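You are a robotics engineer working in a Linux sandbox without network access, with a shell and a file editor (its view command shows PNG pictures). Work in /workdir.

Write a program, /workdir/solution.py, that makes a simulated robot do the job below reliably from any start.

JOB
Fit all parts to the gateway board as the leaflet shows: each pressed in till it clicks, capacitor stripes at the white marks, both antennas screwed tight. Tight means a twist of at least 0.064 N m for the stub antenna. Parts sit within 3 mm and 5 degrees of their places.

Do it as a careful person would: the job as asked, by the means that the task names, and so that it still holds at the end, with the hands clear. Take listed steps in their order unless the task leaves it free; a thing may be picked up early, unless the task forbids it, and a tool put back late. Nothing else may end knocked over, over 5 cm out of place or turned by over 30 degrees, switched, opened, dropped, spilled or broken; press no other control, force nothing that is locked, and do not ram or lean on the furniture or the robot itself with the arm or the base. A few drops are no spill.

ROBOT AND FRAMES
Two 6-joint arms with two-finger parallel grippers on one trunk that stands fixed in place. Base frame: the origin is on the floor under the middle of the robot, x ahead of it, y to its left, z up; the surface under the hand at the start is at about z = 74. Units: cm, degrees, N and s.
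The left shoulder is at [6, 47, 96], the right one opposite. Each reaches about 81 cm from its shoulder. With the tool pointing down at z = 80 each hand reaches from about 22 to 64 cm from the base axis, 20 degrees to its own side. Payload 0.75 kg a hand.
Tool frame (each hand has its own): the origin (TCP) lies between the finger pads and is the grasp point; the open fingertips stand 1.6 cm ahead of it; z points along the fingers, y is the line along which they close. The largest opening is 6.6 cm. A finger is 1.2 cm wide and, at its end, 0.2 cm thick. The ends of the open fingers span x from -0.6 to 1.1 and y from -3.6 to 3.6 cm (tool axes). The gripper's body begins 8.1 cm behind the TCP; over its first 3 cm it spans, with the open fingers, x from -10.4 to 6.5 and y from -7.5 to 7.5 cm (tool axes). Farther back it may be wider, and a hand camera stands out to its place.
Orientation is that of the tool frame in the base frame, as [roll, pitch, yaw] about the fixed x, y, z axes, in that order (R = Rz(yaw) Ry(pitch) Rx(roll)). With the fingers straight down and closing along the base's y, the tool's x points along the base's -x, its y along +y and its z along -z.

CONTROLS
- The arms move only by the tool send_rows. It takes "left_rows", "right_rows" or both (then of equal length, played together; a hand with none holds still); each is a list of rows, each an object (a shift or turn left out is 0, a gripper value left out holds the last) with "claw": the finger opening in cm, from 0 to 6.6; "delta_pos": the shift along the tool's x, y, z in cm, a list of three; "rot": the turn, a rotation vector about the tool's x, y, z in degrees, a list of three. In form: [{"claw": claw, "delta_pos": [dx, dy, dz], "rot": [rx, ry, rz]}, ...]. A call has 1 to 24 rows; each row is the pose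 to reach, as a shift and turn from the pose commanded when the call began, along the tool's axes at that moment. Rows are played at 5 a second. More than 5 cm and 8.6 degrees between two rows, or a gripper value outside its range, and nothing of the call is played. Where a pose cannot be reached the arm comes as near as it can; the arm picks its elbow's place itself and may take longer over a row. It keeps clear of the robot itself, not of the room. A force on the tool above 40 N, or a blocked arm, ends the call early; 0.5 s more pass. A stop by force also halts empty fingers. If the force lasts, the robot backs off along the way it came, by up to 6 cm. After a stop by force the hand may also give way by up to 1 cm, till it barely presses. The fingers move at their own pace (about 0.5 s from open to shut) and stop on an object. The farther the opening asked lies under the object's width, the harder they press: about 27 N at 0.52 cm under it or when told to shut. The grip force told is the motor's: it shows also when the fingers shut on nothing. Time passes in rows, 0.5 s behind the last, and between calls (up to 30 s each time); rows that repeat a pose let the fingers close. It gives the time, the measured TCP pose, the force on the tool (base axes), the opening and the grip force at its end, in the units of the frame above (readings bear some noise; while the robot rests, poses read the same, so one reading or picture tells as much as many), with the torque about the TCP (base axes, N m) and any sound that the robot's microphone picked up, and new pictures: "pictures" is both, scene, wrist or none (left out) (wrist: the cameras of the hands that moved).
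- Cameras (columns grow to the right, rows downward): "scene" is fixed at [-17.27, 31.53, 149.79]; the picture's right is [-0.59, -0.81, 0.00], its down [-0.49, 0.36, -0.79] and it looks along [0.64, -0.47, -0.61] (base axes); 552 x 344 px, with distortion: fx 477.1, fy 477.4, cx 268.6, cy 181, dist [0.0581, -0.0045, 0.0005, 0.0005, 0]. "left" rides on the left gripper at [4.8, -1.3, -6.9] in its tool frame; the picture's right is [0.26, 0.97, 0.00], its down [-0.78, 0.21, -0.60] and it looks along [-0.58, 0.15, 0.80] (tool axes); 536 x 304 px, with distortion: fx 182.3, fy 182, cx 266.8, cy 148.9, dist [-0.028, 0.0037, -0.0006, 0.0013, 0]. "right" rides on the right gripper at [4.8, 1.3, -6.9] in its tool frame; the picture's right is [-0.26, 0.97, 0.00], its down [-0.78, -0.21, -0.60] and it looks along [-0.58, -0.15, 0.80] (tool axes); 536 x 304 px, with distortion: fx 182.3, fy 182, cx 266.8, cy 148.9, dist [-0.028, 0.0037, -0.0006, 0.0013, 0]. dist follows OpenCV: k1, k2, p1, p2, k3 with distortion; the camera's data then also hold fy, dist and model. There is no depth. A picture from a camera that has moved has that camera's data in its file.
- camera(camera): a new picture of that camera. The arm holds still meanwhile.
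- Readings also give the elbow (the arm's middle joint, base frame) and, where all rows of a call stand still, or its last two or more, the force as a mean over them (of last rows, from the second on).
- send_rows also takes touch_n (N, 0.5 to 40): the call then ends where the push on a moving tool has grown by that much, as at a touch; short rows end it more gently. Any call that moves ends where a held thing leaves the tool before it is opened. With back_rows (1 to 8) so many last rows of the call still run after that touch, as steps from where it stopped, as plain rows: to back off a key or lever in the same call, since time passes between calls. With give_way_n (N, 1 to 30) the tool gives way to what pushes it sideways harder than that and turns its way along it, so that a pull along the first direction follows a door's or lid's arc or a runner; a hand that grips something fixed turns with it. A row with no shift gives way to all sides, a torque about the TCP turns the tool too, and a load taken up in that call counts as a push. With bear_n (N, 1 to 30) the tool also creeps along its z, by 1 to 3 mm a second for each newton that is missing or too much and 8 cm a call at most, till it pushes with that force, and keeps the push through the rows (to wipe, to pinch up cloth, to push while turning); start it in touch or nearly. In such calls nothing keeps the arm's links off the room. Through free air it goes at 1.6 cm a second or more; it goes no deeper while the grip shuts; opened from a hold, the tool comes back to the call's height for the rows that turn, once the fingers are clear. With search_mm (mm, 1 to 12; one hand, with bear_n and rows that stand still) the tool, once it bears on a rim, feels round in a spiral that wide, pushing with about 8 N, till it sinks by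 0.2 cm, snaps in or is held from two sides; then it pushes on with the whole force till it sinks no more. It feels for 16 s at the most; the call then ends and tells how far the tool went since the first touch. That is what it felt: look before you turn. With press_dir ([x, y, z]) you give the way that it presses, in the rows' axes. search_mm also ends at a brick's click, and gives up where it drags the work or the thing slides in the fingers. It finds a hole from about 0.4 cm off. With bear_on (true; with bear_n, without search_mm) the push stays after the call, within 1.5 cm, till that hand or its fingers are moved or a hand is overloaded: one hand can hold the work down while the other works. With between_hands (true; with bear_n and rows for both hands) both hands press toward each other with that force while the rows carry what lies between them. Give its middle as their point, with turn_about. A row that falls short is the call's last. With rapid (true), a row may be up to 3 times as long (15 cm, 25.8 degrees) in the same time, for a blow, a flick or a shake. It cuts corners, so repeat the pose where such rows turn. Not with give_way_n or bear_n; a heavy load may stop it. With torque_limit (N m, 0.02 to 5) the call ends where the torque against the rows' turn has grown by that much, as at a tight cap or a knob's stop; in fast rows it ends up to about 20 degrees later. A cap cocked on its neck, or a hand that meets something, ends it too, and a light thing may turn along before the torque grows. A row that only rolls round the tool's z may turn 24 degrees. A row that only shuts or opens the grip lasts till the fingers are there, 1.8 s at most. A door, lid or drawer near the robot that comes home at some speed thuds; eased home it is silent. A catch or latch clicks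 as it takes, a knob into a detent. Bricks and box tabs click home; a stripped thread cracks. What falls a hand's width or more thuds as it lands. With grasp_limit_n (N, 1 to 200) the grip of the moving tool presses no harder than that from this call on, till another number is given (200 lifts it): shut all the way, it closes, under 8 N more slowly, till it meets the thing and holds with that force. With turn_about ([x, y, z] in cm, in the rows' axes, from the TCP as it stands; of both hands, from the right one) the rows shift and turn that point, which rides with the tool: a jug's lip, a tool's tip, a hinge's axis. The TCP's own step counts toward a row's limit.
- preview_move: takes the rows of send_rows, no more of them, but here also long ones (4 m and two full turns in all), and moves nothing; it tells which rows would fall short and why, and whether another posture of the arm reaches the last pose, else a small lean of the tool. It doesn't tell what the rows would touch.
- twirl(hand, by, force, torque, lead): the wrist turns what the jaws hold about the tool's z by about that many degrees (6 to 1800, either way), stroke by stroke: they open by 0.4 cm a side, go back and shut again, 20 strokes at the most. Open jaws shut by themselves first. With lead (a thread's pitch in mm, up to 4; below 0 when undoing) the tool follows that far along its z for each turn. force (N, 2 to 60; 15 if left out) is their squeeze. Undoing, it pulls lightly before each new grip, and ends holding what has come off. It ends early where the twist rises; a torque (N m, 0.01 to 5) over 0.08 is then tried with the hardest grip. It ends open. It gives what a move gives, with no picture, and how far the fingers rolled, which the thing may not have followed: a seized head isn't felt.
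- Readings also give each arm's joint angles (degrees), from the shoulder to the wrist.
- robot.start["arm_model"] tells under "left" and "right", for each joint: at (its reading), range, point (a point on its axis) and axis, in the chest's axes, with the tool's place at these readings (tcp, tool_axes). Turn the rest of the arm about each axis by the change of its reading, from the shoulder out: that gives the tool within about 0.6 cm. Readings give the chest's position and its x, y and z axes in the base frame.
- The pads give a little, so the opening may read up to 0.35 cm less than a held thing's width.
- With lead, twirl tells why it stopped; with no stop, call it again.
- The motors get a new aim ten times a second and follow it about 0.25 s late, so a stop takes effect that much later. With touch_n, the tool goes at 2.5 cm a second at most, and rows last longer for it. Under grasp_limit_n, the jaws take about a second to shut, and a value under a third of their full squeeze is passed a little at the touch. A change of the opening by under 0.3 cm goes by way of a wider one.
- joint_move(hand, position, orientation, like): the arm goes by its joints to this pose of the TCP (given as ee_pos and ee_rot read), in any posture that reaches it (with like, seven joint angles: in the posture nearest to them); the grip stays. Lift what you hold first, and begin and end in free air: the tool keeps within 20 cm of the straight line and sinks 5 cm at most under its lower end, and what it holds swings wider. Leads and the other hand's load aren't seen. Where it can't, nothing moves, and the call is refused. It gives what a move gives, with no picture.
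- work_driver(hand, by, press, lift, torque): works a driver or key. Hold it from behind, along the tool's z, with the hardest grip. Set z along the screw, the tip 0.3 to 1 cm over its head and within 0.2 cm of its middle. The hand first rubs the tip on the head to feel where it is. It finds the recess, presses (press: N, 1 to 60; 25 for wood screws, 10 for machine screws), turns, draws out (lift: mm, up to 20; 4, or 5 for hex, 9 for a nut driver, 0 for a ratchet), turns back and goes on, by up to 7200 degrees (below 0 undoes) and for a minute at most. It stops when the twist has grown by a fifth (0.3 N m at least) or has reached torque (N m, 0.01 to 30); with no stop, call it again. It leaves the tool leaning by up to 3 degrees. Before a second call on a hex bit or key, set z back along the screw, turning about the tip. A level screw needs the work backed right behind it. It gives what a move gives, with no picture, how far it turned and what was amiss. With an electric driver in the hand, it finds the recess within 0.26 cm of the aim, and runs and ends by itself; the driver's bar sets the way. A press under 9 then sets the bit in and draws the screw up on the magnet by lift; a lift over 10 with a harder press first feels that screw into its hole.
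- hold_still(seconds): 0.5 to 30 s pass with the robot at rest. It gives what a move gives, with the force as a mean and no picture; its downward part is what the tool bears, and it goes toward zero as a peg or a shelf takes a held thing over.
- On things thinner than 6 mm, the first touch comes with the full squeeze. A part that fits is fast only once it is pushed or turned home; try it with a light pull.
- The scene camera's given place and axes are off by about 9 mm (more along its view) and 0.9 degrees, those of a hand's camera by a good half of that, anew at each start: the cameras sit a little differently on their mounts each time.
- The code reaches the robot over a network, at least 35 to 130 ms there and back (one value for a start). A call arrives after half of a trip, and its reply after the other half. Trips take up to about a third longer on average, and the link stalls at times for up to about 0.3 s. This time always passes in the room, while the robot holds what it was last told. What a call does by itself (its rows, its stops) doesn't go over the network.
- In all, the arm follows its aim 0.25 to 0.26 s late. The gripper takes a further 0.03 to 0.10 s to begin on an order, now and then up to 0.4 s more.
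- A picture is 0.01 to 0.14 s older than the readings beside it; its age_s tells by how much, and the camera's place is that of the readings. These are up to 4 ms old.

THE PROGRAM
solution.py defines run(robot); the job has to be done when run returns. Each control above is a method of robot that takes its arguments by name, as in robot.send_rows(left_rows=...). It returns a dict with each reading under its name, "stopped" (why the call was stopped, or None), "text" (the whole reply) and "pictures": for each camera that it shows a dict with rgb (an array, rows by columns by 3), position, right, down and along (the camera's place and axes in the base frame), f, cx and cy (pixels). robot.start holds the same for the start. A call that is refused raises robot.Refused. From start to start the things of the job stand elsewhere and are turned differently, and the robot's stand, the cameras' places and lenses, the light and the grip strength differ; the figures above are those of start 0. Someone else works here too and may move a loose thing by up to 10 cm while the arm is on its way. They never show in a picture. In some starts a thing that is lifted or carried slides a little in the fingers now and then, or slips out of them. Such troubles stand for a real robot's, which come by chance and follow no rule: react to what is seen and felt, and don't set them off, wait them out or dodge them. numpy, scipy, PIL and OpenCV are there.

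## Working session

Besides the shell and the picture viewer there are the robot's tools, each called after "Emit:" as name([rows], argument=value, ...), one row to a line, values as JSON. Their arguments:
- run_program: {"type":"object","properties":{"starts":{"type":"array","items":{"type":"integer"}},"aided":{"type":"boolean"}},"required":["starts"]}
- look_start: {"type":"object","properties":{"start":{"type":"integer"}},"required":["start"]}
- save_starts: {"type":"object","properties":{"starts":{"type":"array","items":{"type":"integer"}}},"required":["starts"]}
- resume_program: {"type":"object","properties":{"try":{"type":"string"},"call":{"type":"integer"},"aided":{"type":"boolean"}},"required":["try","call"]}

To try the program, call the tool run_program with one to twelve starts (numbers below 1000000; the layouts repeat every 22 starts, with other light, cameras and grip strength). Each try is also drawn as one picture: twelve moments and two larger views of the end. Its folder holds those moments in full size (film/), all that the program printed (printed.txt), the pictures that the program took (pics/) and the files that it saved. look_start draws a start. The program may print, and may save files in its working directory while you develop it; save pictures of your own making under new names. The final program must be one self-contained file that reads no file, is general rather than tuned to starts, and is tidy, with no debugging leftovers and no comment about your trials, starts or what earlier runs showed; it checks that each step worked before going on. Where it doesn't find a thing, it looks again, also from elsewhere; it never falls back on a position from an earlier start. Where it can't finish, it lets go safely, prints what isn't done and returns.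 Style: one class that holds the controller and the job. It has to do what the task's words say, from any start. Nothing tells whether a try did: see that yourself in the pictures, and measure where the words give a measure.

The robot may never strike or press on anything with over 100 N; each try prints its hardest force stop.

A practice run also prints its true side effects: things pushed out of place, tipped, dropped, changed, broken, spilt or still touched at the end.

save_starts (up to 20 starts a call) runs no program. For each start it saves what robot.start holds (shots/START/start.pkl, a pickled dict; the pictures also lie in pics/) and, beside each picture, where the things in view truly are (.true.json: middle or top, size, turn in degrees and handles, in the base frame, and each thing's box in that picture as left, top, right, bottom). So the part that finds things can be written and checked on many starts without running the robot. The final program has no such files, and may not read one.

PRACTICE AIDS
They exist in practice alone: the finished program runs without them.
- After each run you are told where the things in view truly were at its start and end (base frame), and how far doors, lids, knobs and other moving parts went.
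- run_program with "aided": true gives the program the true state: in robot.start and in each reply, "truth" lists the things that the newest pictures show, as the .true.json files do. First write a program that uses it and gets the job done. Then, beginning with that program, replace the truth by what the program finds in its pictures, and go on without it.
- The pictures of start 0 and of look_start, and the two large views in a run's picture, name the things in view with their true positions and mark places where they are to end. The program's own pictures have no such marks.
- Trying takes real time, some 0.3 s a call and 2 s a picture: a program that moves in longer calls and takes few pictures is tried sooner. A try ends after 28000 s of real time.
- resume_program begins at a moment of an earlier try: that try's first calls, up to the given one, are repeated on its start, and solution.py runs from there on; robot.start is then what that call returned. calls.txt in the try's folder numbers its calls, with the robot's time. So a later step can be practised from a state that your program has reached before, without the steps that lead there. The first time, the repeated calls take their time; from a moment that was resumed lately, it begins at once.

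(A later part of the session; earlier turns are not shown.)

```bash
cd /workdir; ls; wc -l src/*.py dev/*.py; cat build.sh
```

```text
__pycache__
build.sh
dev
mont.py
pics
runs
shots
solution.py
src
start0
up.py
v
  163 src/a_geo.py
  232 src/b_model.py
  137 src/c_see.py
  251 src/m_class.py
   14 dev/ba1.py
   60 dev/ba2.py
   59 dev/ba3.py
   50 dev/base0.py
    1 dev/cal0.py
   13 dev/cal1.py
   23 dev/cal2.py
   14 dev/crops.py
   33 dev/dbg.py
   18 dev/e1.py
   32 dev/e2.py
   20 dev/e3.py
   26 dev/e4.py
   67 dev/fing.py
   22 dev/geo.py
   33 dev/lib.py
   16 dev/map1.py
   15 dev/map2.py
   34 dev/map3.py
   14 dev/phys0.py
   17 dev/t1.py
   18 dev/t2.py
   15 dev/t3.py
   24 dev/t4.py
   43 dev/t5.py
   32 dev/t5b.py
   10 dev/t6.py
   10 dev/t7.py
   20 dev/t8.py
   46 dev/x1.py
   34 dev/x2.py
 1616 total
#!/bin/bash
# build.sh [dev scripts...]: with scripts, a development build; without, the final program
cd /workdir
if [ $# -gt 0 ]; then cat src/[a-y]_*.py dev/dbg.py "$@" > solution.py; else cat src/[a-z]_*.py > solution.py; fi
python -m py_compile solution.py && wc -l solution.py
```

```bash
cd /workdir; cat src/a_geo.py src/b_model.py
```

```text
"""Fits all parts to the gateway board in the order of the leaflet. Units: cm, degrees, N, s."""
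from types import SimpleNamespace as Record

import cv2
import numpy as np
from scipy.optimize import least_squares
from scipy.spatial import ConvexHull
from scipy.spatial.transform import Rotation

Trouble = RuntimeError

# ---------------------------------------------------------------- geometry

HANDS = ("left", "right")
EX, EY, EZ = np.eye(3)
DOWN = np.diag([-1.0, 1.0, -1.0])


def turn(vector):
    """Rotation matrices of rotation vectors in degrees."""
    v = np.radians(np.asarray(vector, float))
    angle = np.linalg.norm(v, axis=-1)[..., None, None]
    k = np.cross(np.eye(3), v[..., None, :])
    return np.eye(3) + np.sinc(angle / np.pi) * k + 0.5 * np.sinc(angle / 2 / np.pi) ** 2 * (k @ k)


def about(axis, degrees):
    return turn(np.asarray(degrees, float)[..., None] * axis)


def turn_vector(matrix):
    return Rotation.from_matrix(matrix).as_rotvec(degrees=True)


def angle_of(matrix):
    return np.degrees(np.arccos(np.clip((np.trace(matrix, axis1=-2, axis2=-1) - 1) / 2, -1, 1)))


def unit(v):
    return v / np.maximum(np.linalg.norm(v, axis=-1, keepdims=True), 1e-9)


def pose(position=(0, 0, 0), rotation=np.eye(3)):
    """Homogeneous transforms; the leading axes of the arguments broadcast."""
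    position, rotation = np.asarray(position, float), np.asarray(rotation, float)
    t = np.zeros(np.broadcast_shapes(position.shape[:-1], rotation.shape[:-2]) + (4, 4))
    t[..., :3, :3], t[..., :3, 3], t[..., 3, 3] = rotation, position, 1
    return t


def inverse(t):
    back = np.swapaxes(t[..., :3, :3], -1, -2)
    return pose(-(back @ t[..., :3, 3:])[..., 0], back)


def apply(t, points):
    return np.asarray(points, float) @ np.swapaxes(t[..., :3, :3], -1, -2) + (
        t[:3, 3] if t.ndim == 2 else t[..., None, :3, 3])


def nudged(t, step):
    """The pose shifted by step[:3] and turned about its own origin by step[3:], in the outer axes."""
    step = np.asarray(step, float)
    return pose(t[..., :3, 3] + step[..., :3], turn(step[..., 3:]) @ t[..., :3, :3])


def shifted(t, shift):
    return pose(t[..., :3, 3] + shift, t[..., :3, :3])


def difference(a, b):
    """The step that nudges pose b onto pose a."""
    return np.r_[a[:3, 3] - b[:3, 3], turn_vector(a[:3, :3] @ b[:3, :3].T)]


def along_lines(lines, spacing):
    """Points spread over line segments, and the segments' directions there."""
    points, directions = [], []
    for a, b in np.asarray(lines, float):
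        n = max(1, round(np.linalg.norm(b - a) / spacing))
        points.append(a + np.outer((np.arange(n) + 0.5) / n, b - a))
        directions.append(np.tile(unit(b - a), (n, 1)))
    return np.concatenate(points), np.concatenate(directions)


def best_of(score, spread, rounds, count, rng):
    """Cross-entropy search about zero for the parameters with the highest score."""
    mean, cov = np.zeros(len(spread)), np.diag(np.square(spread))
    best, top = mean, -np.inf
    for _ in range(rounds):
        trial = mean + rng.standard_normal((count, len(spread))) @ np.linalg.cholesky(cov).T
        trial[0] = best
        value = score(trial)
        elite = trial[np.argsort(-value)[:max(8, count // 10)]]
        best, top = elite[0], value.max()
        cov = 0.3 * cov + 0.7 * (elite - mean).T @ (elite - mean) / len(elite)
        mean = elite.mean(0)
    return best, top


# ---------------------------------------------------------------- cameras

def project(lens, points):
    """Pixels of points given in the camera's frame."""
    fx, fy, cx, cy, k1, k2, p1, p2, k3 = lens
    depth = np.maximum(points[..., 2], 0.3)
    x, y = np.clip(points[..., 0] / depth, -3, 3), np.clip(points[..., 1] / depth, -3, 3)
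    r2 = x * x + y * y
    gain = 1 + r2 * (k1 + r2 * (k2 + r2 * k3))
    return np.stack([fx * (x * gain + 2 * p1 * x * y + p2 * (r2 + 2 * x * x)) + cx,
                     fy * (y * gain + p1 * (r2 + 2 * y * y) + 2 * p2 * x * y) + cy], -1)


def sight_lines(lens, pixels):
    """Directions in the camera's frame that these pixels look along."""
    matrix = np.array([[lens[0], 0, lens[2]], [0, lens[1], lens[3]], [0, 0, 1]])
    flat = cv2.undistortPoints(np.asarray(pixels, float).reshape(-1, 1, 2), matrix, np.array(lens[4:]))
    return np.c_[flat[:, 0], np.ones(len(flat))]


def lens_of(picture):
    return (picture["f"], picture.get("fy", picture["f"]), picture["cx"], picture["cy"],
            *picture.get("dist", (0.0,) * 5))


def sample(image, pixels):
    """The image's values at fractional pixels."""
    flat = np.asarray(pixels, np.float32).reshape(-1, 2)
    grid = np.resize(flat, (len(flat) // 1024 + 1, 1024, 2))
    values = cv2.remap(image, grid, None, cv2.INTER_LINEAR, borderMode=cv2.BORDER_REPLICATE)
    return values.reshape(-1, *image.shape[2:])[:len(flat)].reshape(*pixels.shape[:-1], *image.shape[2:])


def in_picture(image, pixels, margin=3):
    return ((pixels > margin) & (pixels < np.array(image.shape[1::-1]) - 1 - margin)).all(-1)


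def line_normals(lens, points, directions):
    """Pixels of points on lines (camera frame) and the lines' normals in the picture."""
    pixels = project(lens, points)
    ahead = unit(project(lens, points + 0.01 * directions) - pixels)
    return pixels, np.stack([ahead[..., 1], -ahead[..., 0]], -1)


def peak(response, offsets):
    """Where each row of the response is highest, to a fraction of a step, and how high."""
    i = np.clip(response.argmax(1), 1, len(offsets) - 2)
    a, b, c = (response[np.arange(len(i)), i + k] for k in (-1, 0, 1))
    inside = (b >= a) & (b >= c)
    fraction = np.clip(0.5 * (a - c) / np.minimum(a - 2 * b + c, -1e-6), -0.5, 0.5)
    return offsets[i] + fraction * (offsets[1] - offsets[0]), np.where(inside, b, 0)


def across(image, pixels, normals, offsets):
    return sample(image, pixels[:, None] + offsets[:, None] * normals[:, None])


def find_steps(image, pixels, normals, reach):
    """Offsets along the normals of the strongest rise of a one-channel image, and its size."""
    offsets = np.arange(-reach, reach + 0.01, 0.5)
    rise = across(image, pixels, normals, offsets + 1.0) - across(image, pixels, normals, offsets - 1.0)
    return peak(rise, offsets)

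# ---------------------------------------------------------------- convex solids

def solid(vertices, material=None):
    """A convex body: its corners, face planes and edges with the two faces that meet there."""
    vertices = np.asarray(vertices, float)
    hull = ConvexHull(vertices)
    same = np.abs(hull.equations[:, None] - hull.equations).max(2) < 1e-6
    first, face = np.unique(same.argmax(1), return_inverse=True)
    edges = [(*np.delete(corners, k), face[i], face[j])
             for i, corners in enumerate(hull.simplices)
             for k, j in enumerate(hull.neighbors[i]) if face[i] < face[j]]
    edges = np.array(edges)
    return Record(vertices=vertices[hull.vertices], planes=hull.equations[first], lines=vertices[edges[:, :2]],
                  sides=edges[:, 2:], triangles=vertices[hull.simplices], material=material)


def block(x, y, z, material=None):
    """A box; a single number stands for a length centred on zero."""
    x, y, z = ((-s / 2, s / 2) if np.isscalar(s) else s for s in (x, y, z))
    return solid([(a, b, c) for a in x for b in y for c in z], material)


def rod(diameter, z, material=None, at=(0, 0), sides=20):
    """An upright cylinder, or a cone if two diameters are given."""
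    a = np.arange(sides) * 2 * np.pi / sides
    return solid([(at[0] + d / 2 * np.cos(t), at[1] + d / 2 * np.sin(t), h)
                  for d, h in zip(np.broadcast_to(diameter, 2), z) for t in a], material)


def entry(body, origin, rays):
    """After how many ray lengths each ray enters the body; infinite where it misses."""
    slope = rays @ body.planes[:, :3].T
    height = body.planes[:, :3] @ origin + body.planes[:, 3]
    reach = -height / np.where(np.abs(slope) < 1e-9, 1e-9, slope)
    inward = slope < -1e-9
    enter = np.where(inward, reach, 0).max(-1)
    return np.where(enter < np.where(inward, np.inf, reach).min(-1), enter, np.inf)


def nearest_entry(bodies, origin, rays):
    """As entry, for the first of several bodies, each given with its pose."""
    nearest = np.full(rays.shape[:-1], np.inf)
    for body, place in bodies:
        back = inverse(place)
        nearest = np.minimum(nearest, entry(body, apply(back, origin), rays @ back[:3, :3].T))
    return nearest


def outline(body, eye):
    """Which of the body's edges form its outline as seen from this point."""
    facing = body.planes[:, :3] @ eye + body.planes[:, 3] > 0
    return facing[body.sides[:, 0]] != facing[body.sides[:, 1]]


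# ---------------------------------------------------------------- the robot

UPPER_ARM, FOREARM, HAND_LENGTH = 30.587, 30.0, 19.975
SHOULDER = {"left": np.array([6.0, 47.0, 96.0]), "right": np.array([6.0, -47.0, 96.0])}
TOOL_AXES = np.array([[0, 0, 1.0], [0, 1, 0], [-1, 0, 0]])
JOINT_LOW = np.array([-170, -165, 8, -168, -98, -168])
JOINT_HIGH = np.array([170, -8, 155, 168, 120, 168])
JOINT_ZERO = np.array([0, 78.78, 11.2, 0, 0, 0])
JOINT_SIGN = {"left": np.array([-1, 1, 1, -1, 1, -1]), "right": np.ones(6)}
MIRROR = np.diag([1.0, -1.0, 1.0])
CAMERA_AXES = turn([-25.68, -33.365, 100.8])
MOUNT = {"right": pose([4.8, 1.27, -6.95], CAMERA_AXES),
         "left": pose([4.8, -1.27, -6.95], MIRROR @ CAMERA_AXES @ np.diag([-1.0, 1, 1]))}
OPEN = 6.6
TABLE_HEIGHT = 74.0
# How uncertain an arm is at the start: joint offsets, shift of its base, shift and turn of its camera.
CALIBRATION_SPREAD = (0.3, 0.4, 0.4, 3.0, 2.0, 3.0) + (0.1,) * 3 + (0.55,) * 3 + (0.45,) * 3
# How far each joint trails its command: constant, by the weight it bears, by its direction of travel.
LAG_PRIOR = np.array([[0, 0, -0.25], [0, 1.4, -0.8], [0, 0.5, -0.5], [0, 0, -0.15], [0, 0, -0.15], [0, 0, -0.3]])

# The finger on the tool's +y side, with y counted from its gripping face.
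FINGER_EDGES = np.array([[[0.85, 0.236, 1.48], [1.499, 1.634, -1.76]],
                         [[-2.411, 0.632, -4.75], [-0.253, 0.033, 1.17]],
                         [[0.055, 0.0, 1.52], [0.686, 0.01, 1.55]]])
FINGER_SHAPE = (
    [(-0.1, 0, 1.55), (0.8, 0, 1.58), (0.84, 0.2, 1.58), (-0.1, 0.2, 1.55)]
    + [(x, y, -3.5) for x in (-1.96, 1.85) for y in (0.5, 2.39)],
    [(x, y, z) for x, z in ((1.85, -3.5), (2.7, -4.7), (2.95, -5.5), (2.7, -6.3), (1.8, -8.1), (-2.2, -8.1),
                            (-2.96, -6.3), (-1.96, -3.5)) for y in (0.15 - z / 10, 2.6)])
FINGERS = [(solid(np.array(shape) * [1, side, 1]), side) for side in (1, -1) for shape in FINGER_SHAPE]
BRACKET = solid([(x, y, z) for x, z in ((-2, -11.5), (-6.3, -11.5), (-10.4, -9.6), (-11.3, -12), (-2, -14))
                 for y in (-2.3, 2.3)])
RAIL = block(4.4, 15.0, (-11.5, -8.1))


def skin(body, spacing):
    """Points spread over a body's surface, its corners among them."""
    points = [body.vertices, along_lines(body.lines, spacing / 2)[0]]
    for a, b, c in body.triangles:
        n = int(2 * max(np.linalg.norm(b - a), np.linalg.norm(c - a)) / spacing) + 1
        s, t = np.mgrid[0:n + 1, 0:n + 1].reshape(2, -1) / n
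        points.append((a + np.outer(s, b - a) + np.outer(t, c - a))[s + t <= 1])
    points = np.concatenate(points)
    first = np.unique(np.floor(points / spacing), axis=0, return_index=True)[1]
    return points[np.union1d(first, np.arange(len(body.vertices)))]


def finger_skin():
    fine = skin(FINGERS[0][0], 0.35)
    coarse = np.r_[skin(FINGERS[0][0], 0.8), skin(FINGERS[1][0], 1.3)]
    return np.r_[fine[fine[:, 2] > 0], coarse[coarse[:, 2] <= 0]]


FINGER_SKIN = finger_skin()
BODY_SKIN = np.r_[skin(BRACKET, 1.8), skin(RAIL, 1.8)]
CAMERA_SKIN = skin(block(1.8, 1.8, (-1.9, 0)), 1.0)


def hand_skin(mount, width):
    """Points on the hand in the tool's frame, and the room that each should keep beyond the fingertips' own."""
    finger = FINGER_SKIN + width / 2 * EY
    points = np.r_[finger, finger @ MIRROR, BODY_SKIN, apply(mount, CAMERA_SKIN)]
    return points, np.clip(0.07 * (0.5 - points[:, 2]), 0, 0.6)


def clearance(tools, points, margins, obstacles, limit=2.0):
    """For each tool pose, the least distance (up to the limit) of the points from the table and the obstacles."""
    placed = apply(tools, points).astype(np.float32)
    room = np.minimum((placed[..., 2] - TABLE_HEIGHT - margins).min(-1), limit)
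    corners = [apply(place, body.vertices) for body, place in obstacles]
    reach = limit + margins.max()
    low = placed[..., 2] < max(c[:, 2].max() for c in corners) + reach
    owner, index = np.nonzero(low)
    placed = placed[low]
    for (body, place), corner in zip(obstacles, corners):
        near = np.ones(len(placed), bool)
        for axis in range(3):
            near &= np.abs(placed[:, axis] - (corner[:, axis].min() + corner[:, axis].max()) / 2) < (
                np.ptp(corner[:, axis]) / 2 + reach)
        if near.any():
            distance = (apply(inverse(place), placed[near]) @ body.planes[:, :3].T + body.planes[:, 3]).max(1)
            np.minimum.at(room, owner[near], distance - margins[index[near]])
    return room


def forward(hand, q):
    """The tool's pose at these joint angles."""
    upper = about(EZ, q[..., 0]) @ about(EY, q[..., 1])
    fore = upper @ about(EY, q[..., 2])
    wrist = fore @ about(EX, q[..., 3]) @ about(EY, q[..., 4]) @ about(EX, q[..., 5])
    tip = SHOULDER[hand] + UPPER_ARM * upper[..., 0] + FOREARM * fore[..., 0] + HAND_LENGTH * wrist[..., 0]
    return pose(tip, wrist @ TOOL_AXES)


def wrapped(degrees):
    return (degrees + 180) % 360 - 180


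def postures(hand, tool):
    """The two sets of joint angles (wrist bent down, wrist bent up) for a tool pose; NaN beyond reach."""
    wrist = tool[..., :3, 3] - HAND_LENGTH * tool[..., :3, 2] - SHOULDER[hand]
    cosine = ((wrist ** 2).sum(-1) - UPPER_ARM ** 2 - FOREARM ** 2) / (2 * UPPER_ARM * FOREARM)
    elbow = np.arccos(np.where(np.abs(cosine) <= 1, cosine, np.nan))
    lift = (-np.arctan2(wrist[..., 2], np.hypot(wrist[..., 0], wrist[..., 1]))
            - np.arctan2(FOREARM * np.sin(elbow), UPPER_ARM + FOREARM * cosine))
    swing = np.arctan2(wrist[..., 1], wrist[..., 0])
    fore = about(EZ, np.degrees(swing)) @ about(EY, np.degrees(lift + elbow))
    m = np.swapaxes(fore, -1, -2) @ tool[..., :3, :3] @ TOOL_AXES.T
    q = np.degrees(np.stack([swing, lift, elbow, np.arctan2(m[..., 1, 0], -m[..., 2, 0]),
                             np.arccos(np.clip(m[..., 0, 0], -1, 1)), np.arctan2(m[..., 0, 1], m[..., 0, 2])], -1))
    return np.stack([q, wrapped(q * [1, 1, 1, 1, -1, 1] + [0, 0, 0, 180, 0, 180])], -2)


def joints_near(hand, tool, like):
    """The joint angles for a tool pose that continue the given ones."""
    both = like + wrapped(postures(hand, tool) - like)
    return both[np.argmin(np.abs(both - like).sum(1))]


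def joint_room(q):
    """How many degrees the joints keep from their ends and from a straight wrist; negative if unusable."""
    room = np.minimum(np.minimum(q - JOINT_LOW, JOINT_HIGH - q).min(-1), np.abs(q[..., 4]) - 10)
    return np.nan_to_num(room, nan=-90)


def lag_terms(q, direction):
    """Per joint: 1, a measure of the weight's lever on it, and its direction of travel."""
    lift, slope = np.radians([q[1], q[1] + q[2]])
    hand = forward("right", q * [0, 1, 1, 1, 1, 1])[:3, 2]
    fore = np.cos(slope) + 0.3 * hand[0]
    roll = np.radians(q[3])
    lever = [0, 0.65 * np.cos(lift) + 0.55 * fore, fore, -hand[1] * np.cos(slope),
             hand[0] * np.cos(roll) + hand[1] * np.sin(roll) * np.sin(slope), 0]
    return np.stack([np.ones(6), lever, direction], 1)


def fingers_at(tool, width):
    return [(body, tool @ pose(side * width / 2 * EY)) for body, side in FINGERS]


# ---------------------------------------------------------------- the station
# Its frame: origin in the middle of the board's surface, x away from the robot, y to the left.

TABLE_LEVEL, TRAY_LEVEL = -2.8, -2.3
BOARD = block(17.0, 28.0, (-0.16, 0))
CARRIER = block(18.4, 29.4, (TABLE_LEVEL, -0.02))
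TRAYS = [block((-7.6, 10.7), y, (TABLE_LEVEL, TRAY_LEVEL)) for y in ((18.0, 45.3), (-45.3, -18.0))]
# Printed frames round the sockets: x from, x to, y from, y to.
PRINTED_FRAMES = (
    (5.256, 6.631, 11.203, 12.593), (4.226, 7.243, 4.048, 7.869), (4.317, 7.133, -0.625, 2.212),
    (4.411, 7.040, -7.672, -2.636), (5.229, 6.607, -12.594, -11.190), (-1.719, 1.739, 10.570, 13.063),
    (-1.720, 1.738, 7.194, 9.685), (-1.374, 1.377, 1.494, 6.052), (-1.376, 1.374, -3.870, 0.686),
    (-1.086, 1.075, -8.625, -4.854), (-1.085, 1.072, -13.191, -9.401), (-6.796, -4.625, 10.096, 12.946),
    (-6.801, -4.624, 5.646, 9.262), (-6.795, -4.625, 0.511, 4.864), (-6.696, -4.338, -2.183, -0.990),
    (-6.698, -4.349, -4.736, -3.568), (-6.851, -4.198, -7.935, -5.941), (-6.850, -4.201, -10.496, -8.518),
    (-6.853, -4.197, -13.079, -11.090))
# Sockets: middle, extent in x and y, height.
SOCKETS = {
    "SH1": ((5.75, 5.97), (2.45, 3.2), 0.6), "SH2": ((5.75, 0.79), (2.27, 2.27), 0.6),
    "SH3": ((5.75, -5.16), (2.06, 4.41), 0.6), "U1": ((0, 3.8), (0.6, 4.0), 1.0), "U2": ((0, -1.6), (0.6, 4.0), 1.0),
    "F1": ((-5.57, -1.6), (2.15, 0.8), 0.85), "F2": ((-5.57, -4.2), (2.15, 0.8), 0.85),
    "J1": ((-5.79, 11.6), (1.32, 2.57), 1.0), "J2": ((-5.79, 7.5), (1.32, 3.34), 1.0),
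    "J3": ((-5.79, 2.7), (1.32, 4.1), 1.0), "K1": ((-5.57, -7.0), (2.35, 1.55), 1.0),
    "K2": ((-5.57, -9.6), (2.35, 1.55), 1.0), "K3": ((-5.57, -12.2), (2.35, 1.55), 1.0),
    "C1": ((0, 11.9), (1.4, 0.4), 0.05), "C2": ((0, 8.5), (1.4, 0.4), 0.05),
    "M1": ((0, -6.8), (0.85, 3.5), 0.9), "M2": ((0, -11.37), (0.85, 3.5), 0.9),
    "ANT1": ((5.93, 11.9), (1.0, 1.0), 1.2), "ANT2": ((5.93, -11.9), (1.0, 1.0), 1.2)}
FIXTURES = [block((x - a / 2, x + a / 2), (y - b / 2, y + b / 2), (0, h)) for (x, y), (a, b), h in SOCKETS.values()]


def frame_lines(x0, x1, y0, y1):
    corners = np.array([(x0, y0, 0), (x1, y0, 0), (x1, y1, 0), (x0, y1, 0)])
    return np.stack([corners, np.roll(corners, -1, 0)], 1)


PRINT_POINTS = along_lines(np.concatenate([frame_lines(*f) for f in PRINTED_FRAMES]), 0.4)
RIM_POINTS = along_lines(frame_lines(-8.5, 8.5, -14, 14), 0.6)
```

```bash
cd /workdir; cat src/c_see.py src/m_class.py
```

```text
# ---------------------------------------------------------------- measuring with the hand cameras

def pixel_slopes(lens, camera, points, normals):
    """How far each point's pixel moves along its normal as the point moves along the outer axes."""
    local = apply(inverse(camera), points)
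    change = project(lens, local[:, None] + 0.01 * np.eye(3)) - project(lens, local)[:, None]
    return 100 * (change * normals[:, None]).sum(-1) @ camera[:3, :3].T


def step_slopes(slopes, points, pivot):
    """The same for a step of the whole body that the points belong to."""
    return np.c_[slopes, np.radians(np.cross(points - pivot, slopes))]


def robust_step(slopes, errors, sigma, prior, offset):
    """The step that best removes the errors while keeping near the prior, and what the errors tell of it."""
    step = np.zeros(slopes.shape[1])
    for softness in (6.0, 3.0, 2.0, 2.0):
        weight = 1 / sigma ** 2 / (1 + ((errors - slopes @ step) / sigma / softness) ** 2) ** 2
        information = (slopes.T * weight) @ slopes
        step = np.linalg.solve(information + prior, slopes.T @ (weight * errors) - prior @ offset)
    return step, information, np.abs(errors - slopes @ step) < 2.5 * sigma


def fit_camera(lens, camera, start, spread, stages):
    """Refines a camera's pose; each stage finds points of known lines in the picture."""
    prior = np.diag(1 / np.square(spread))
    for find, sigma in stages:
        points, normals, errors, clear = find(camera)
        points, normals, errors = points[clear], normals[clear], errors[clear]
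        slopes = -step_slopes(pixel_slopes(lens, camera, points, normals), points, camera[:3, 3])
        step, information, good = robust_step(slopes, errors, sigma, prior, difference(camera, start))
        camera = nudged(camera, step)
    return Record(camera=camera, information=information, found=int(good.sum()), tried=len(clear))


def search_camera(lens, start, spread, lines, inside, widths, rng):
    """Coarse search for the camera's pose at which the lines enclose the marked pixels."""
    points, directions = lines
    total = np.zeros(6)
    for i, width in enumerate(widths):
        blurred = cv2.GaussianBlur(inside, (0, 0), 0.6 * width)

        def score(steps):
            back = inverse(nudged(start, total + steps))
            pixels, normals = line_normals(lens, apply(back, points), directions @ np.swapaxes(back[:, :3, :3], 1, 2))
            contrast = sample(blurred, pixels - width * normals) - sample(blurred, pixels + width * normals)
            return (contrast * in_picture(inside, pixels)).mean(1) - 0.002 * (((total + steps) / spread) ** 2).sum(1)

        total = total + best_of(score, np.array(spread) / (1 + 1.5 * i), 8, 400, rng)[0]
    return nudged(start, total)


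def measure_mount(view, start, rng):
    """The camera's pose on the hand, from the outlines of the open fingers."""
    points, directions = along_lines(FINGER_EDGES, 0.25)
    points = points + view.width / 2 * EY
    points, directions = np.r_[points, points @ MIRROR], np.r_[directions, -directions @ MIRROR]
    light = view.rgb.max(2)
    spread = (0.6, 0.6, 0.6, 0.5, 0.5, 0.5)

    def finder(reach):
        def find(camera):
            back = inverse(camera)
            pixels, normals = line_normals(view.lens, apply(back, points), directions @ back[:3, :3].T)
            errors, rise = find_steps(light, pixels, normals, reach)
            dark = sample(light, pixels + (errors - 2.5)[:, None] * normals) < 125
            return points, normals, errors, (rise > 35) & dark & in_picture(light, pixels, 6)
        return find

    guess = search_camera(view.lens, start, spread, (points, directions), np.clip((130 - light) / 50, 0, 1),
                          (7, 2.5), rng)
    fit = fit_camera(view.lens, guess, start, spread, [(finder(r), r / 10) for r in (8, 5, 3, 2)])
    return fit if fit.found > 0.65 * fit.tried else None


def greenness(rgb):
    """1 where a pixel has the board's green, 0 where it is not green at all."""
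    return np.clip(((rgb[..., 1] - np.maximum(rgb[..., 0], rgb[..., 2])) / (rgb[..., 1] + 20) - 0.03) / 0.15, 0, 1)


def measure_board(view, start, spread, blockers, rng):
    """The camera's pose in the station's frame, from the board's rim and the frames printed on it."""
    green = greenness(view.rgb)
    white = cv2.GaussianBlur(np.log(view.rgb.sum(2) + 60), (0, 0), 0.5)

    def visible(camera, lines, bodies, margin):
        back = inverse(camera)
        local = apply(back, lines[0])
        pixels, normals = line_normals(view.lens, local, lines[1] @ back[:3, :3].T)
        keep = in_picture(green, pixels, 5) & (local[:, 2] > 2)
        keep &= sample(view.finger_distance, pixels) > margin + 1
        points, pixels, normals = lines[0][keep], pixels[keep], normals[keep]
        for side in (-1, 1):
            rays = sight_lines(view.lens, np.r_[pixels + 2 * side * normals, [[0, 0]]])[:-1] @ camera[:3, :3].T
            keep = np.isinf(nearest_entry(bodies, camera[:3, 3], rays))
            points, pixels, normals = points[keep], pixels[keep], normals[keep]
        return points, pixels, normals

    def rim(reach):
        def find(camera):
            points, pixels, normals = visible(camera, RIM_POINTS, blockers, reach / 2)
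            errors, rise = find_steps(green, pixels, normals, reach)
            return points, normals, errors, rise > 0.25
        return find

    def frames(reach):
        def find(camera):
            points, pixels, normals = visible(camera, PRINT_POINTS, blockers, 2)
            offsets = np.arange(-reach, reach + 0.01, 0.5)
            middle, left, right = (across(white, pixels, normals, offsets + k) for k in (0, -1.7, 1.7))
            errors, ridge = peak(middle - (left + right) / 2 - 0.3 * np.abs(left - right), offsets)
            return points, normals, errors, ridge > 0.03
        return find

    camera, stages = start, [(frames(2.5), 0.5), (frames(2), 0.3), (frames(1.5), 0.25)]
    if spread[0] > 0.2:
        inside = np.where(view.finger_distance > 0, green, 0.5).astype(np.float32)
        camera = search_camera(view.lens, start, spread, (RIM_POINTS[0], -RIM_POINTS[1]), inside, (10, 3), rng)
        stages = [(rim(6), 1.0), (rim(3), 0.6), (frames(3), 0.7)] + stages
    return fit_camera(view.lens, camera, start, spread, stages)


def finger_distance(lens, shape, mount, width):
    """For each pixel, how many pixels it lies from the fingers."""
    v, u = np.mgrid[0:shape[0]:2, 0:shape[1]:2]
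    rays = sight_lines(lens, np.stack([u, v], -1) + 0.5) @ mount[:3, :3].T
    free = np.isinf(nearest_entry(fingers_at(np.eye(4), width), mount[:3, 3], rays)).reshape(u.shape)
    distance = cv2.distanceTransform(free.astype(np.uint8), cv2.DIST_L2, 5)
    return cv2.resize(np.maximum(2 * distance - 1, 0), shape[1::-1])


def weight_root(information, floor):
    """The matrix that weighs a measured pose, allowing for a least uncertainty."""
    covariance = np.linalg.inv(information + 1e-6 * np.eye(6)) + np.diag(np.square(floor))
    return np.linalg.cholesky(np.linalg.inv(covariance)).T

# ---------------------------------------------------------------- the controller and the job

class GatewayAssembler:
    """Drives both arms, keeps a calibrated picture of the bench and fits the parts one by one."""

    def __init__(self, robot):
        self.robot = robot
        self.rng = np.random.default_rng(0)
        self.arms = {hand: Record(command=None, claw=OPEN, offsets=np.zeros(6), shift=np.zeros(3), mount=MOUNT[hand],
                                  mount_fits=[], board_fits=[], lag_data=[], lag=LAG_PRIOR.copy(), masks={}, held=None)
                     for hand in HANDS}
        self.station = None
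        self.take(robot.start)
        for hand, arm in self.arms.items():
            arm.command = arm.reading

    # ------------------------------------------------------------ readings and motion

    def take(self, reply):
        """Notes the readings of a reply."""
        self.reply = reply
        for hand, arm in self.arms.items():
            axes = Rotation.from_euler("xyz", reply[hand + "_ee_rot"], degrees=True).as_matrix()
            arm.reading = pose(reply[hand + "_ee_pos"], axes)
            coarse = np.delete(reply[hand + "_joint angles"], 2) * JOINT_SIGN[hand] - JOINT_ZERO
            exact = joints_near(hand, arm.reading, coarse)
            arm.q = exact if np.abs(exact - coarse).max() < 1.5 else coarse
            arm.width = reply[hand + "_grip_width"]
            arm.force = np.array(reply.get(hand + "_mean force") or reply[hand + "_wrist_force"], float)
        return reply

    def tool_at(self, hand, q):
        arm = self.arms[hand]
        return shifted(forward(hand, q + arm.offsets), arm.shift)

    def tool(self, hand):
        """Where the tool truly is."""
        return self.tool_at(hand, self.arms[hand].q)

    def joints_for(self, hand, tool, like):
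        """The joint readings at which the tool truly has this pose."""
        arm = self.arms[hand]
        return joints_near(hand, shifted(tool, -arm.shift), like + arm.offsets) - arm.offsets

    def aim_for(self, hand, q, travel):
        """The joint command that comes to rest at q after this travel, against weight and friction."""
        return q - (self.arms[hand].lag * lag_terms(q, np.clip(travel / 0.15, -1, 1))).sum(1)

    def learn_lag(self, hand, aim, travel):
        """Refits the model of how far each joint trails its command."""
        arm = self.arms[hand]
        arm.lag_data.append((lag_terms(arm.q, np.sign(travel)), arm.q - aim, np.abs(travel) > 0.4))
        terms, lags, moved = (np.array(column) for column in zip(*arm.lag_data[-60:]))
        for j in range(6):
            use = moved[:, j] & (np.abs(lags[:, j] - terms[:, j] @ LAG_PRIOR[j]) < 1.5)
            a, b = terms[use, j], lags[use, j]
            arm.lag[j] += np.linalg.solve(a.T @ a + 0.7 * np.eye(3),
                                          a.T @ (b - a @ arm.lag[j]) + 0.7 * (LAG_PRIOR[j] - arm.lag[j]))

    def send(self, hand, commands, claw=None, **options):
        """Plays commanded poses as rows."""
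        arm = self.arms[hand]
        if claw is not None:
            arm.claw = float(np.clip(claw, 0, OPEN))
        steps = [inverse(arm.command) @ command for command in commands]
        rows = [{"claw": arm.claw, "delta_pos": s[:3, 3].tolist(), "rot": turn_vector(s[:3, :3]).tolist()}
                for s in steps]
        reply = self.take(self.robot.send_rows(**{hand + "_rows": rows}, **options))
        arm.command = commands[-1]
        return reply

    def glide(self, hand, goal, stride=2.5, rest=0, free=True, **options):
        """Moves the tool in a straight line to a true pose."""
        arm = self.arms[hand]
        start = self.tool(hand)
        step = difference(goal, start)
        count = int(np.ceil(max(np.linalg.norm(step[:3]) / stride, np.linalg.norm(step[3:]) / 5.5, 0.01)))
        path = [arm.q]
        for i in range(1, count + 1):
            path.append(self.joints_for(hand, nudged(start, step * i / count), path[-1]))
        path = np.array(path)
        if np.isnan(path).any() or np.abs(np.diff(path, axis=0)).max() > 25:
            raise Trouble("the %s hand cannot go straight to its goal" % hand)
        aims, travel = [], np.zeros(6)
        for before, q in zip(path, path[1:]):
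            travel = np.where(travel * (q - before) > 0, travel, 0) + q - before
            aims.append(self.aim_for(hand, q, travel))
        commands = list(forward(hand, np.array(aims + aims[-1:] * rest)))
        while len(commands) > 24:
            self.send(hand, commands[:20], options.get("claw"))
            commands = commands[20:]
        reply = self.send(hand, commands, **options)
        if free and not reply["stopped"]:
            self.learn_lag(hand, aims[-1], travel)
        return reply

    def settle(self, hand, goal, within=0.1, tries=3):
        """Corrects the tool's place until it is near enough."""
        for _ in range(tries):
            if np.linalg.norm(difference(goal, self.tool(hand))[:3]) < within:
                break
            self.glide(hand, goal)

    def swing(self, hand, q):
        """Goes by the joints to these joint readings."""
        arm = self.arms[hand]
        travel = q - arm.q
        aim = self.aim_for(hand, q, travel)
        command = forward(hand, aim)
        angles = Rotation.from_matrix(command[:3, :3]).as_euler("xyz", degrees=True)
        like = np.insert((aim + JOINT_ZERO) * JOINT_SIGN[hand], 2, 0.0)
        reply = self.take(self.robot.joint_move(hand=hand, position=command[:3, 3].tolist(),
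                                                orientation=angles.tolist(), like=like.tolist()))
        arm.command = command
        if not reply["stopped"]:
            self.learn_lag(hand, aim, travel)
        return reply

    def obstacles(self):
        if self.station is None:
            return [(block(200, 200, (TABLE_HEIGHT, TABLE_HEIGHT + 7)), np.eye(4))]
        return [(block((-30, 16), 130, (0, 4.0)), self.station),
                (solid([(x, y, z) for x, z in ((16, -3), (24, 25), (40, -3)) for y in (-24, 24)]), self.station)]

    def swing_room(self, hand, start, end, obstacles):
        """The hand's least clearance on the way between two sets of joint angles."""
        arm = self.arms[hand]
        count = int(np.abs(end - start).max() / 4) + 2
        tools = self.tool_at(hand, np.linspace(start, end, count))
        return clearance(tools, *hand_skin(arm.mount, arm.width), obstacles, 4.0).min()

    def posture(self, hand, tool):
        """The joint readings best suited for a true tool pose, or None beyond reach."""
        arm = self.arms[hand]
        both = postures(hand, shifted(tool, -arm.shift)) - arm.offsets
        room = joint_room(both)
        if room.max() < 0:
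            return None
        return both[np.argmax(np.where(room < 0, -999, np.minimum(room, 15) - 0.1 * np.abs(both[:, 3])))]

    def travel(self, hand, q):
        """Goes to joint readings, rising first and coming down last as far as the things between demand."""
        arm = self.arms[hand]
        obstacles = self.obstacles()
        start, goal = self.tool(hand), self.tool_at(hand, q)

        def raised(tool, like, height):
            lifted = shifted(tool, max(0, height - tool[2, 3]) * EZ)
            return lifted, self.joints_for(hand, lifted, like)

        for height in TABLE_HEIGHT + np.array([0, 10, 13, 16, 19, 22, 26]):
            (up, q_up), (over, q_over) = raised(start, arm.q, height), raised(goal, q, height)
            if not np.isnan(q_up + q_over).any() and self.swing_room(hand, q_up, q_over, obstacles) > 1.5:
                break
        else:
            raise Trouble("no free way for the %s hand" % hand)
        if up[2, 3] > start[2, 3] + 0.1:
            self.glide(hand, up, 3.0)
        self.swing(hand, q_over)
        if over[2, 3] > goal[2, 3] + 0.1:
            self.glide(hand, goal, 3.0)

    def grip(self, hand, claw, **options):
        return self.send(hand, [self.arms[hand].command], claw, **options)

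    # ------------------------------------------------------------ pictures and calibration

    def view_of(self, hand):
        """The hand camera's picture in the last reply."""
        arm, picture = self.arms[hand], self.reply["pictures"][hand]
        view = Record(hand=hand, rgb=picture["rgb"].astype(np.float32), lens=lens_of(picture), q=arm.q.copy(),
                      width=arm.width)
        self.place_view(view)
        return view

    def place_view(self, view):
        """Gives a view its camera pose and finger mask by the present calibration."""
        arm = self.arms[view.hand]
        view.tool = self.tool_at(view.hand, view.q)
        view.camera = view.tool @ arm.mount
        key = (round(view.width, 1), len(arm.mount_fits))
        if key not in arm.masks:
            arm.masks[key] = finger_distance(view.lens, view.rgb.shape, arm.mount, key[0])
        view.finger_distance = arm.masks[key]

    def look(self, hand, claw=None):
        self.grip(hand, claw, pictures="wrist")
        return self.view_of(hand)

    def learn_mount(self, view):
        """Uses the fingers' outlines in a picture for the calibration."""
        arm = self.arms[view.hand]
        fit = measure_mount(view, MOUNT[view.hand], self.rng)
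        if fit:
            arm.mount_fits.append(Record(camera=fit.camera, weight=weight_root(fit.information, (0.1,) * 3 + (0.2,) * 3)))
            self.calibrate()
        return fit

    def learn_board(self, view, spread):
        """Uses the board's print in a picture for the calibration; tells whether it was recognised."""
        self.place_view(view)
        back = inverse(self.station)
        fit = measure_board(view, back @ view.camera, spread, self.board_blockers(view), self.rng)
        if fit.found < 30 or fit.found < 0.7 * fit.tried:
            return False
        self.arms[view.hand].board_fits.append(
            Record(q=view.q, camera=fit.camera, weight=weight_root(fit.information, (0.03,) * 3 + (0.08,) * 3)))
        self.calibrate()
        self.place_view(view)
        return True

    def board_blockers(self, view):
        return [(body, np.eye(4)) for body in FIXTURES]

    def calibrate(self):
        """Fits the station's place and each arm's joint offsets and camera mount to all measurements."""
        guess = np.eye(4) if self.station is None else self.station

        def unpack(x):
            station = nudged(guess, [x[0], x[1], x[2], 0, 0, x[3]])
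            return station, {hand: (p[:6], p[6:9], nudged(MOUNT[hand], p[9:]))
                             for hand, p in zip(HANDS, x[4:].reshape(2, 15))}

        def errors(x):
            station, arms = unpack(x)
            parts = [x[:4] / 30, x[4:] / np.tile(CALIBRATION_SPREAD, 2)]
            if self.station is not None:
                parts.append([(station[2, 3] + TABLE_LEVEL - TABLE_HEIGHT) / 0.08])
            for hand, (offsets, shift, mount) in arms.items():
                arm = self.arms[hand]
                parts += [fit.weight @ difference(mount, fit.camera) for fit in arm.mount_fits]
                if arm.board_fits:
                    q, seen, weight = (np.array([getattr(fit, name) for fit in arm.board_fits])
                                       for name in ("q", "camera", "weight"))
                    camera = inverse(station) @ shifted(forward(hand, q + offsets), shift) @ mount
                    miss = np.c_[camera[:, :3, 3] - seen[:, :3, 3],
                                 turn_vector(camera[:, :3, :3] @ np.swapaxes(seen[:, :3, :3], 1, 2))]
                    parts.append((weight @ miss[..., None]).ravel())
            return np.concatenate(parts)

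        start = np.concatenate([np.zeros(4)] + [np.r_[arm.offsets, arm.shift, difference(arm.mount, MOUNT[hand])]
                                                for hand, arm in self.arms.items()])
        start = least_squares(errors, start, max_nfev=5).x
        result = least_squares(errors, start, loss="soft_l1", f_scale=2.0, max_nfev=6)
        station, arms = unpack(result.x)
        self.misfit = result.fun
        if self.station is not None:
            self.station = station
        for hand, arm in self.arms.items():
            arm.offsets, arm.shift, arm.mount = arms[hand]
```

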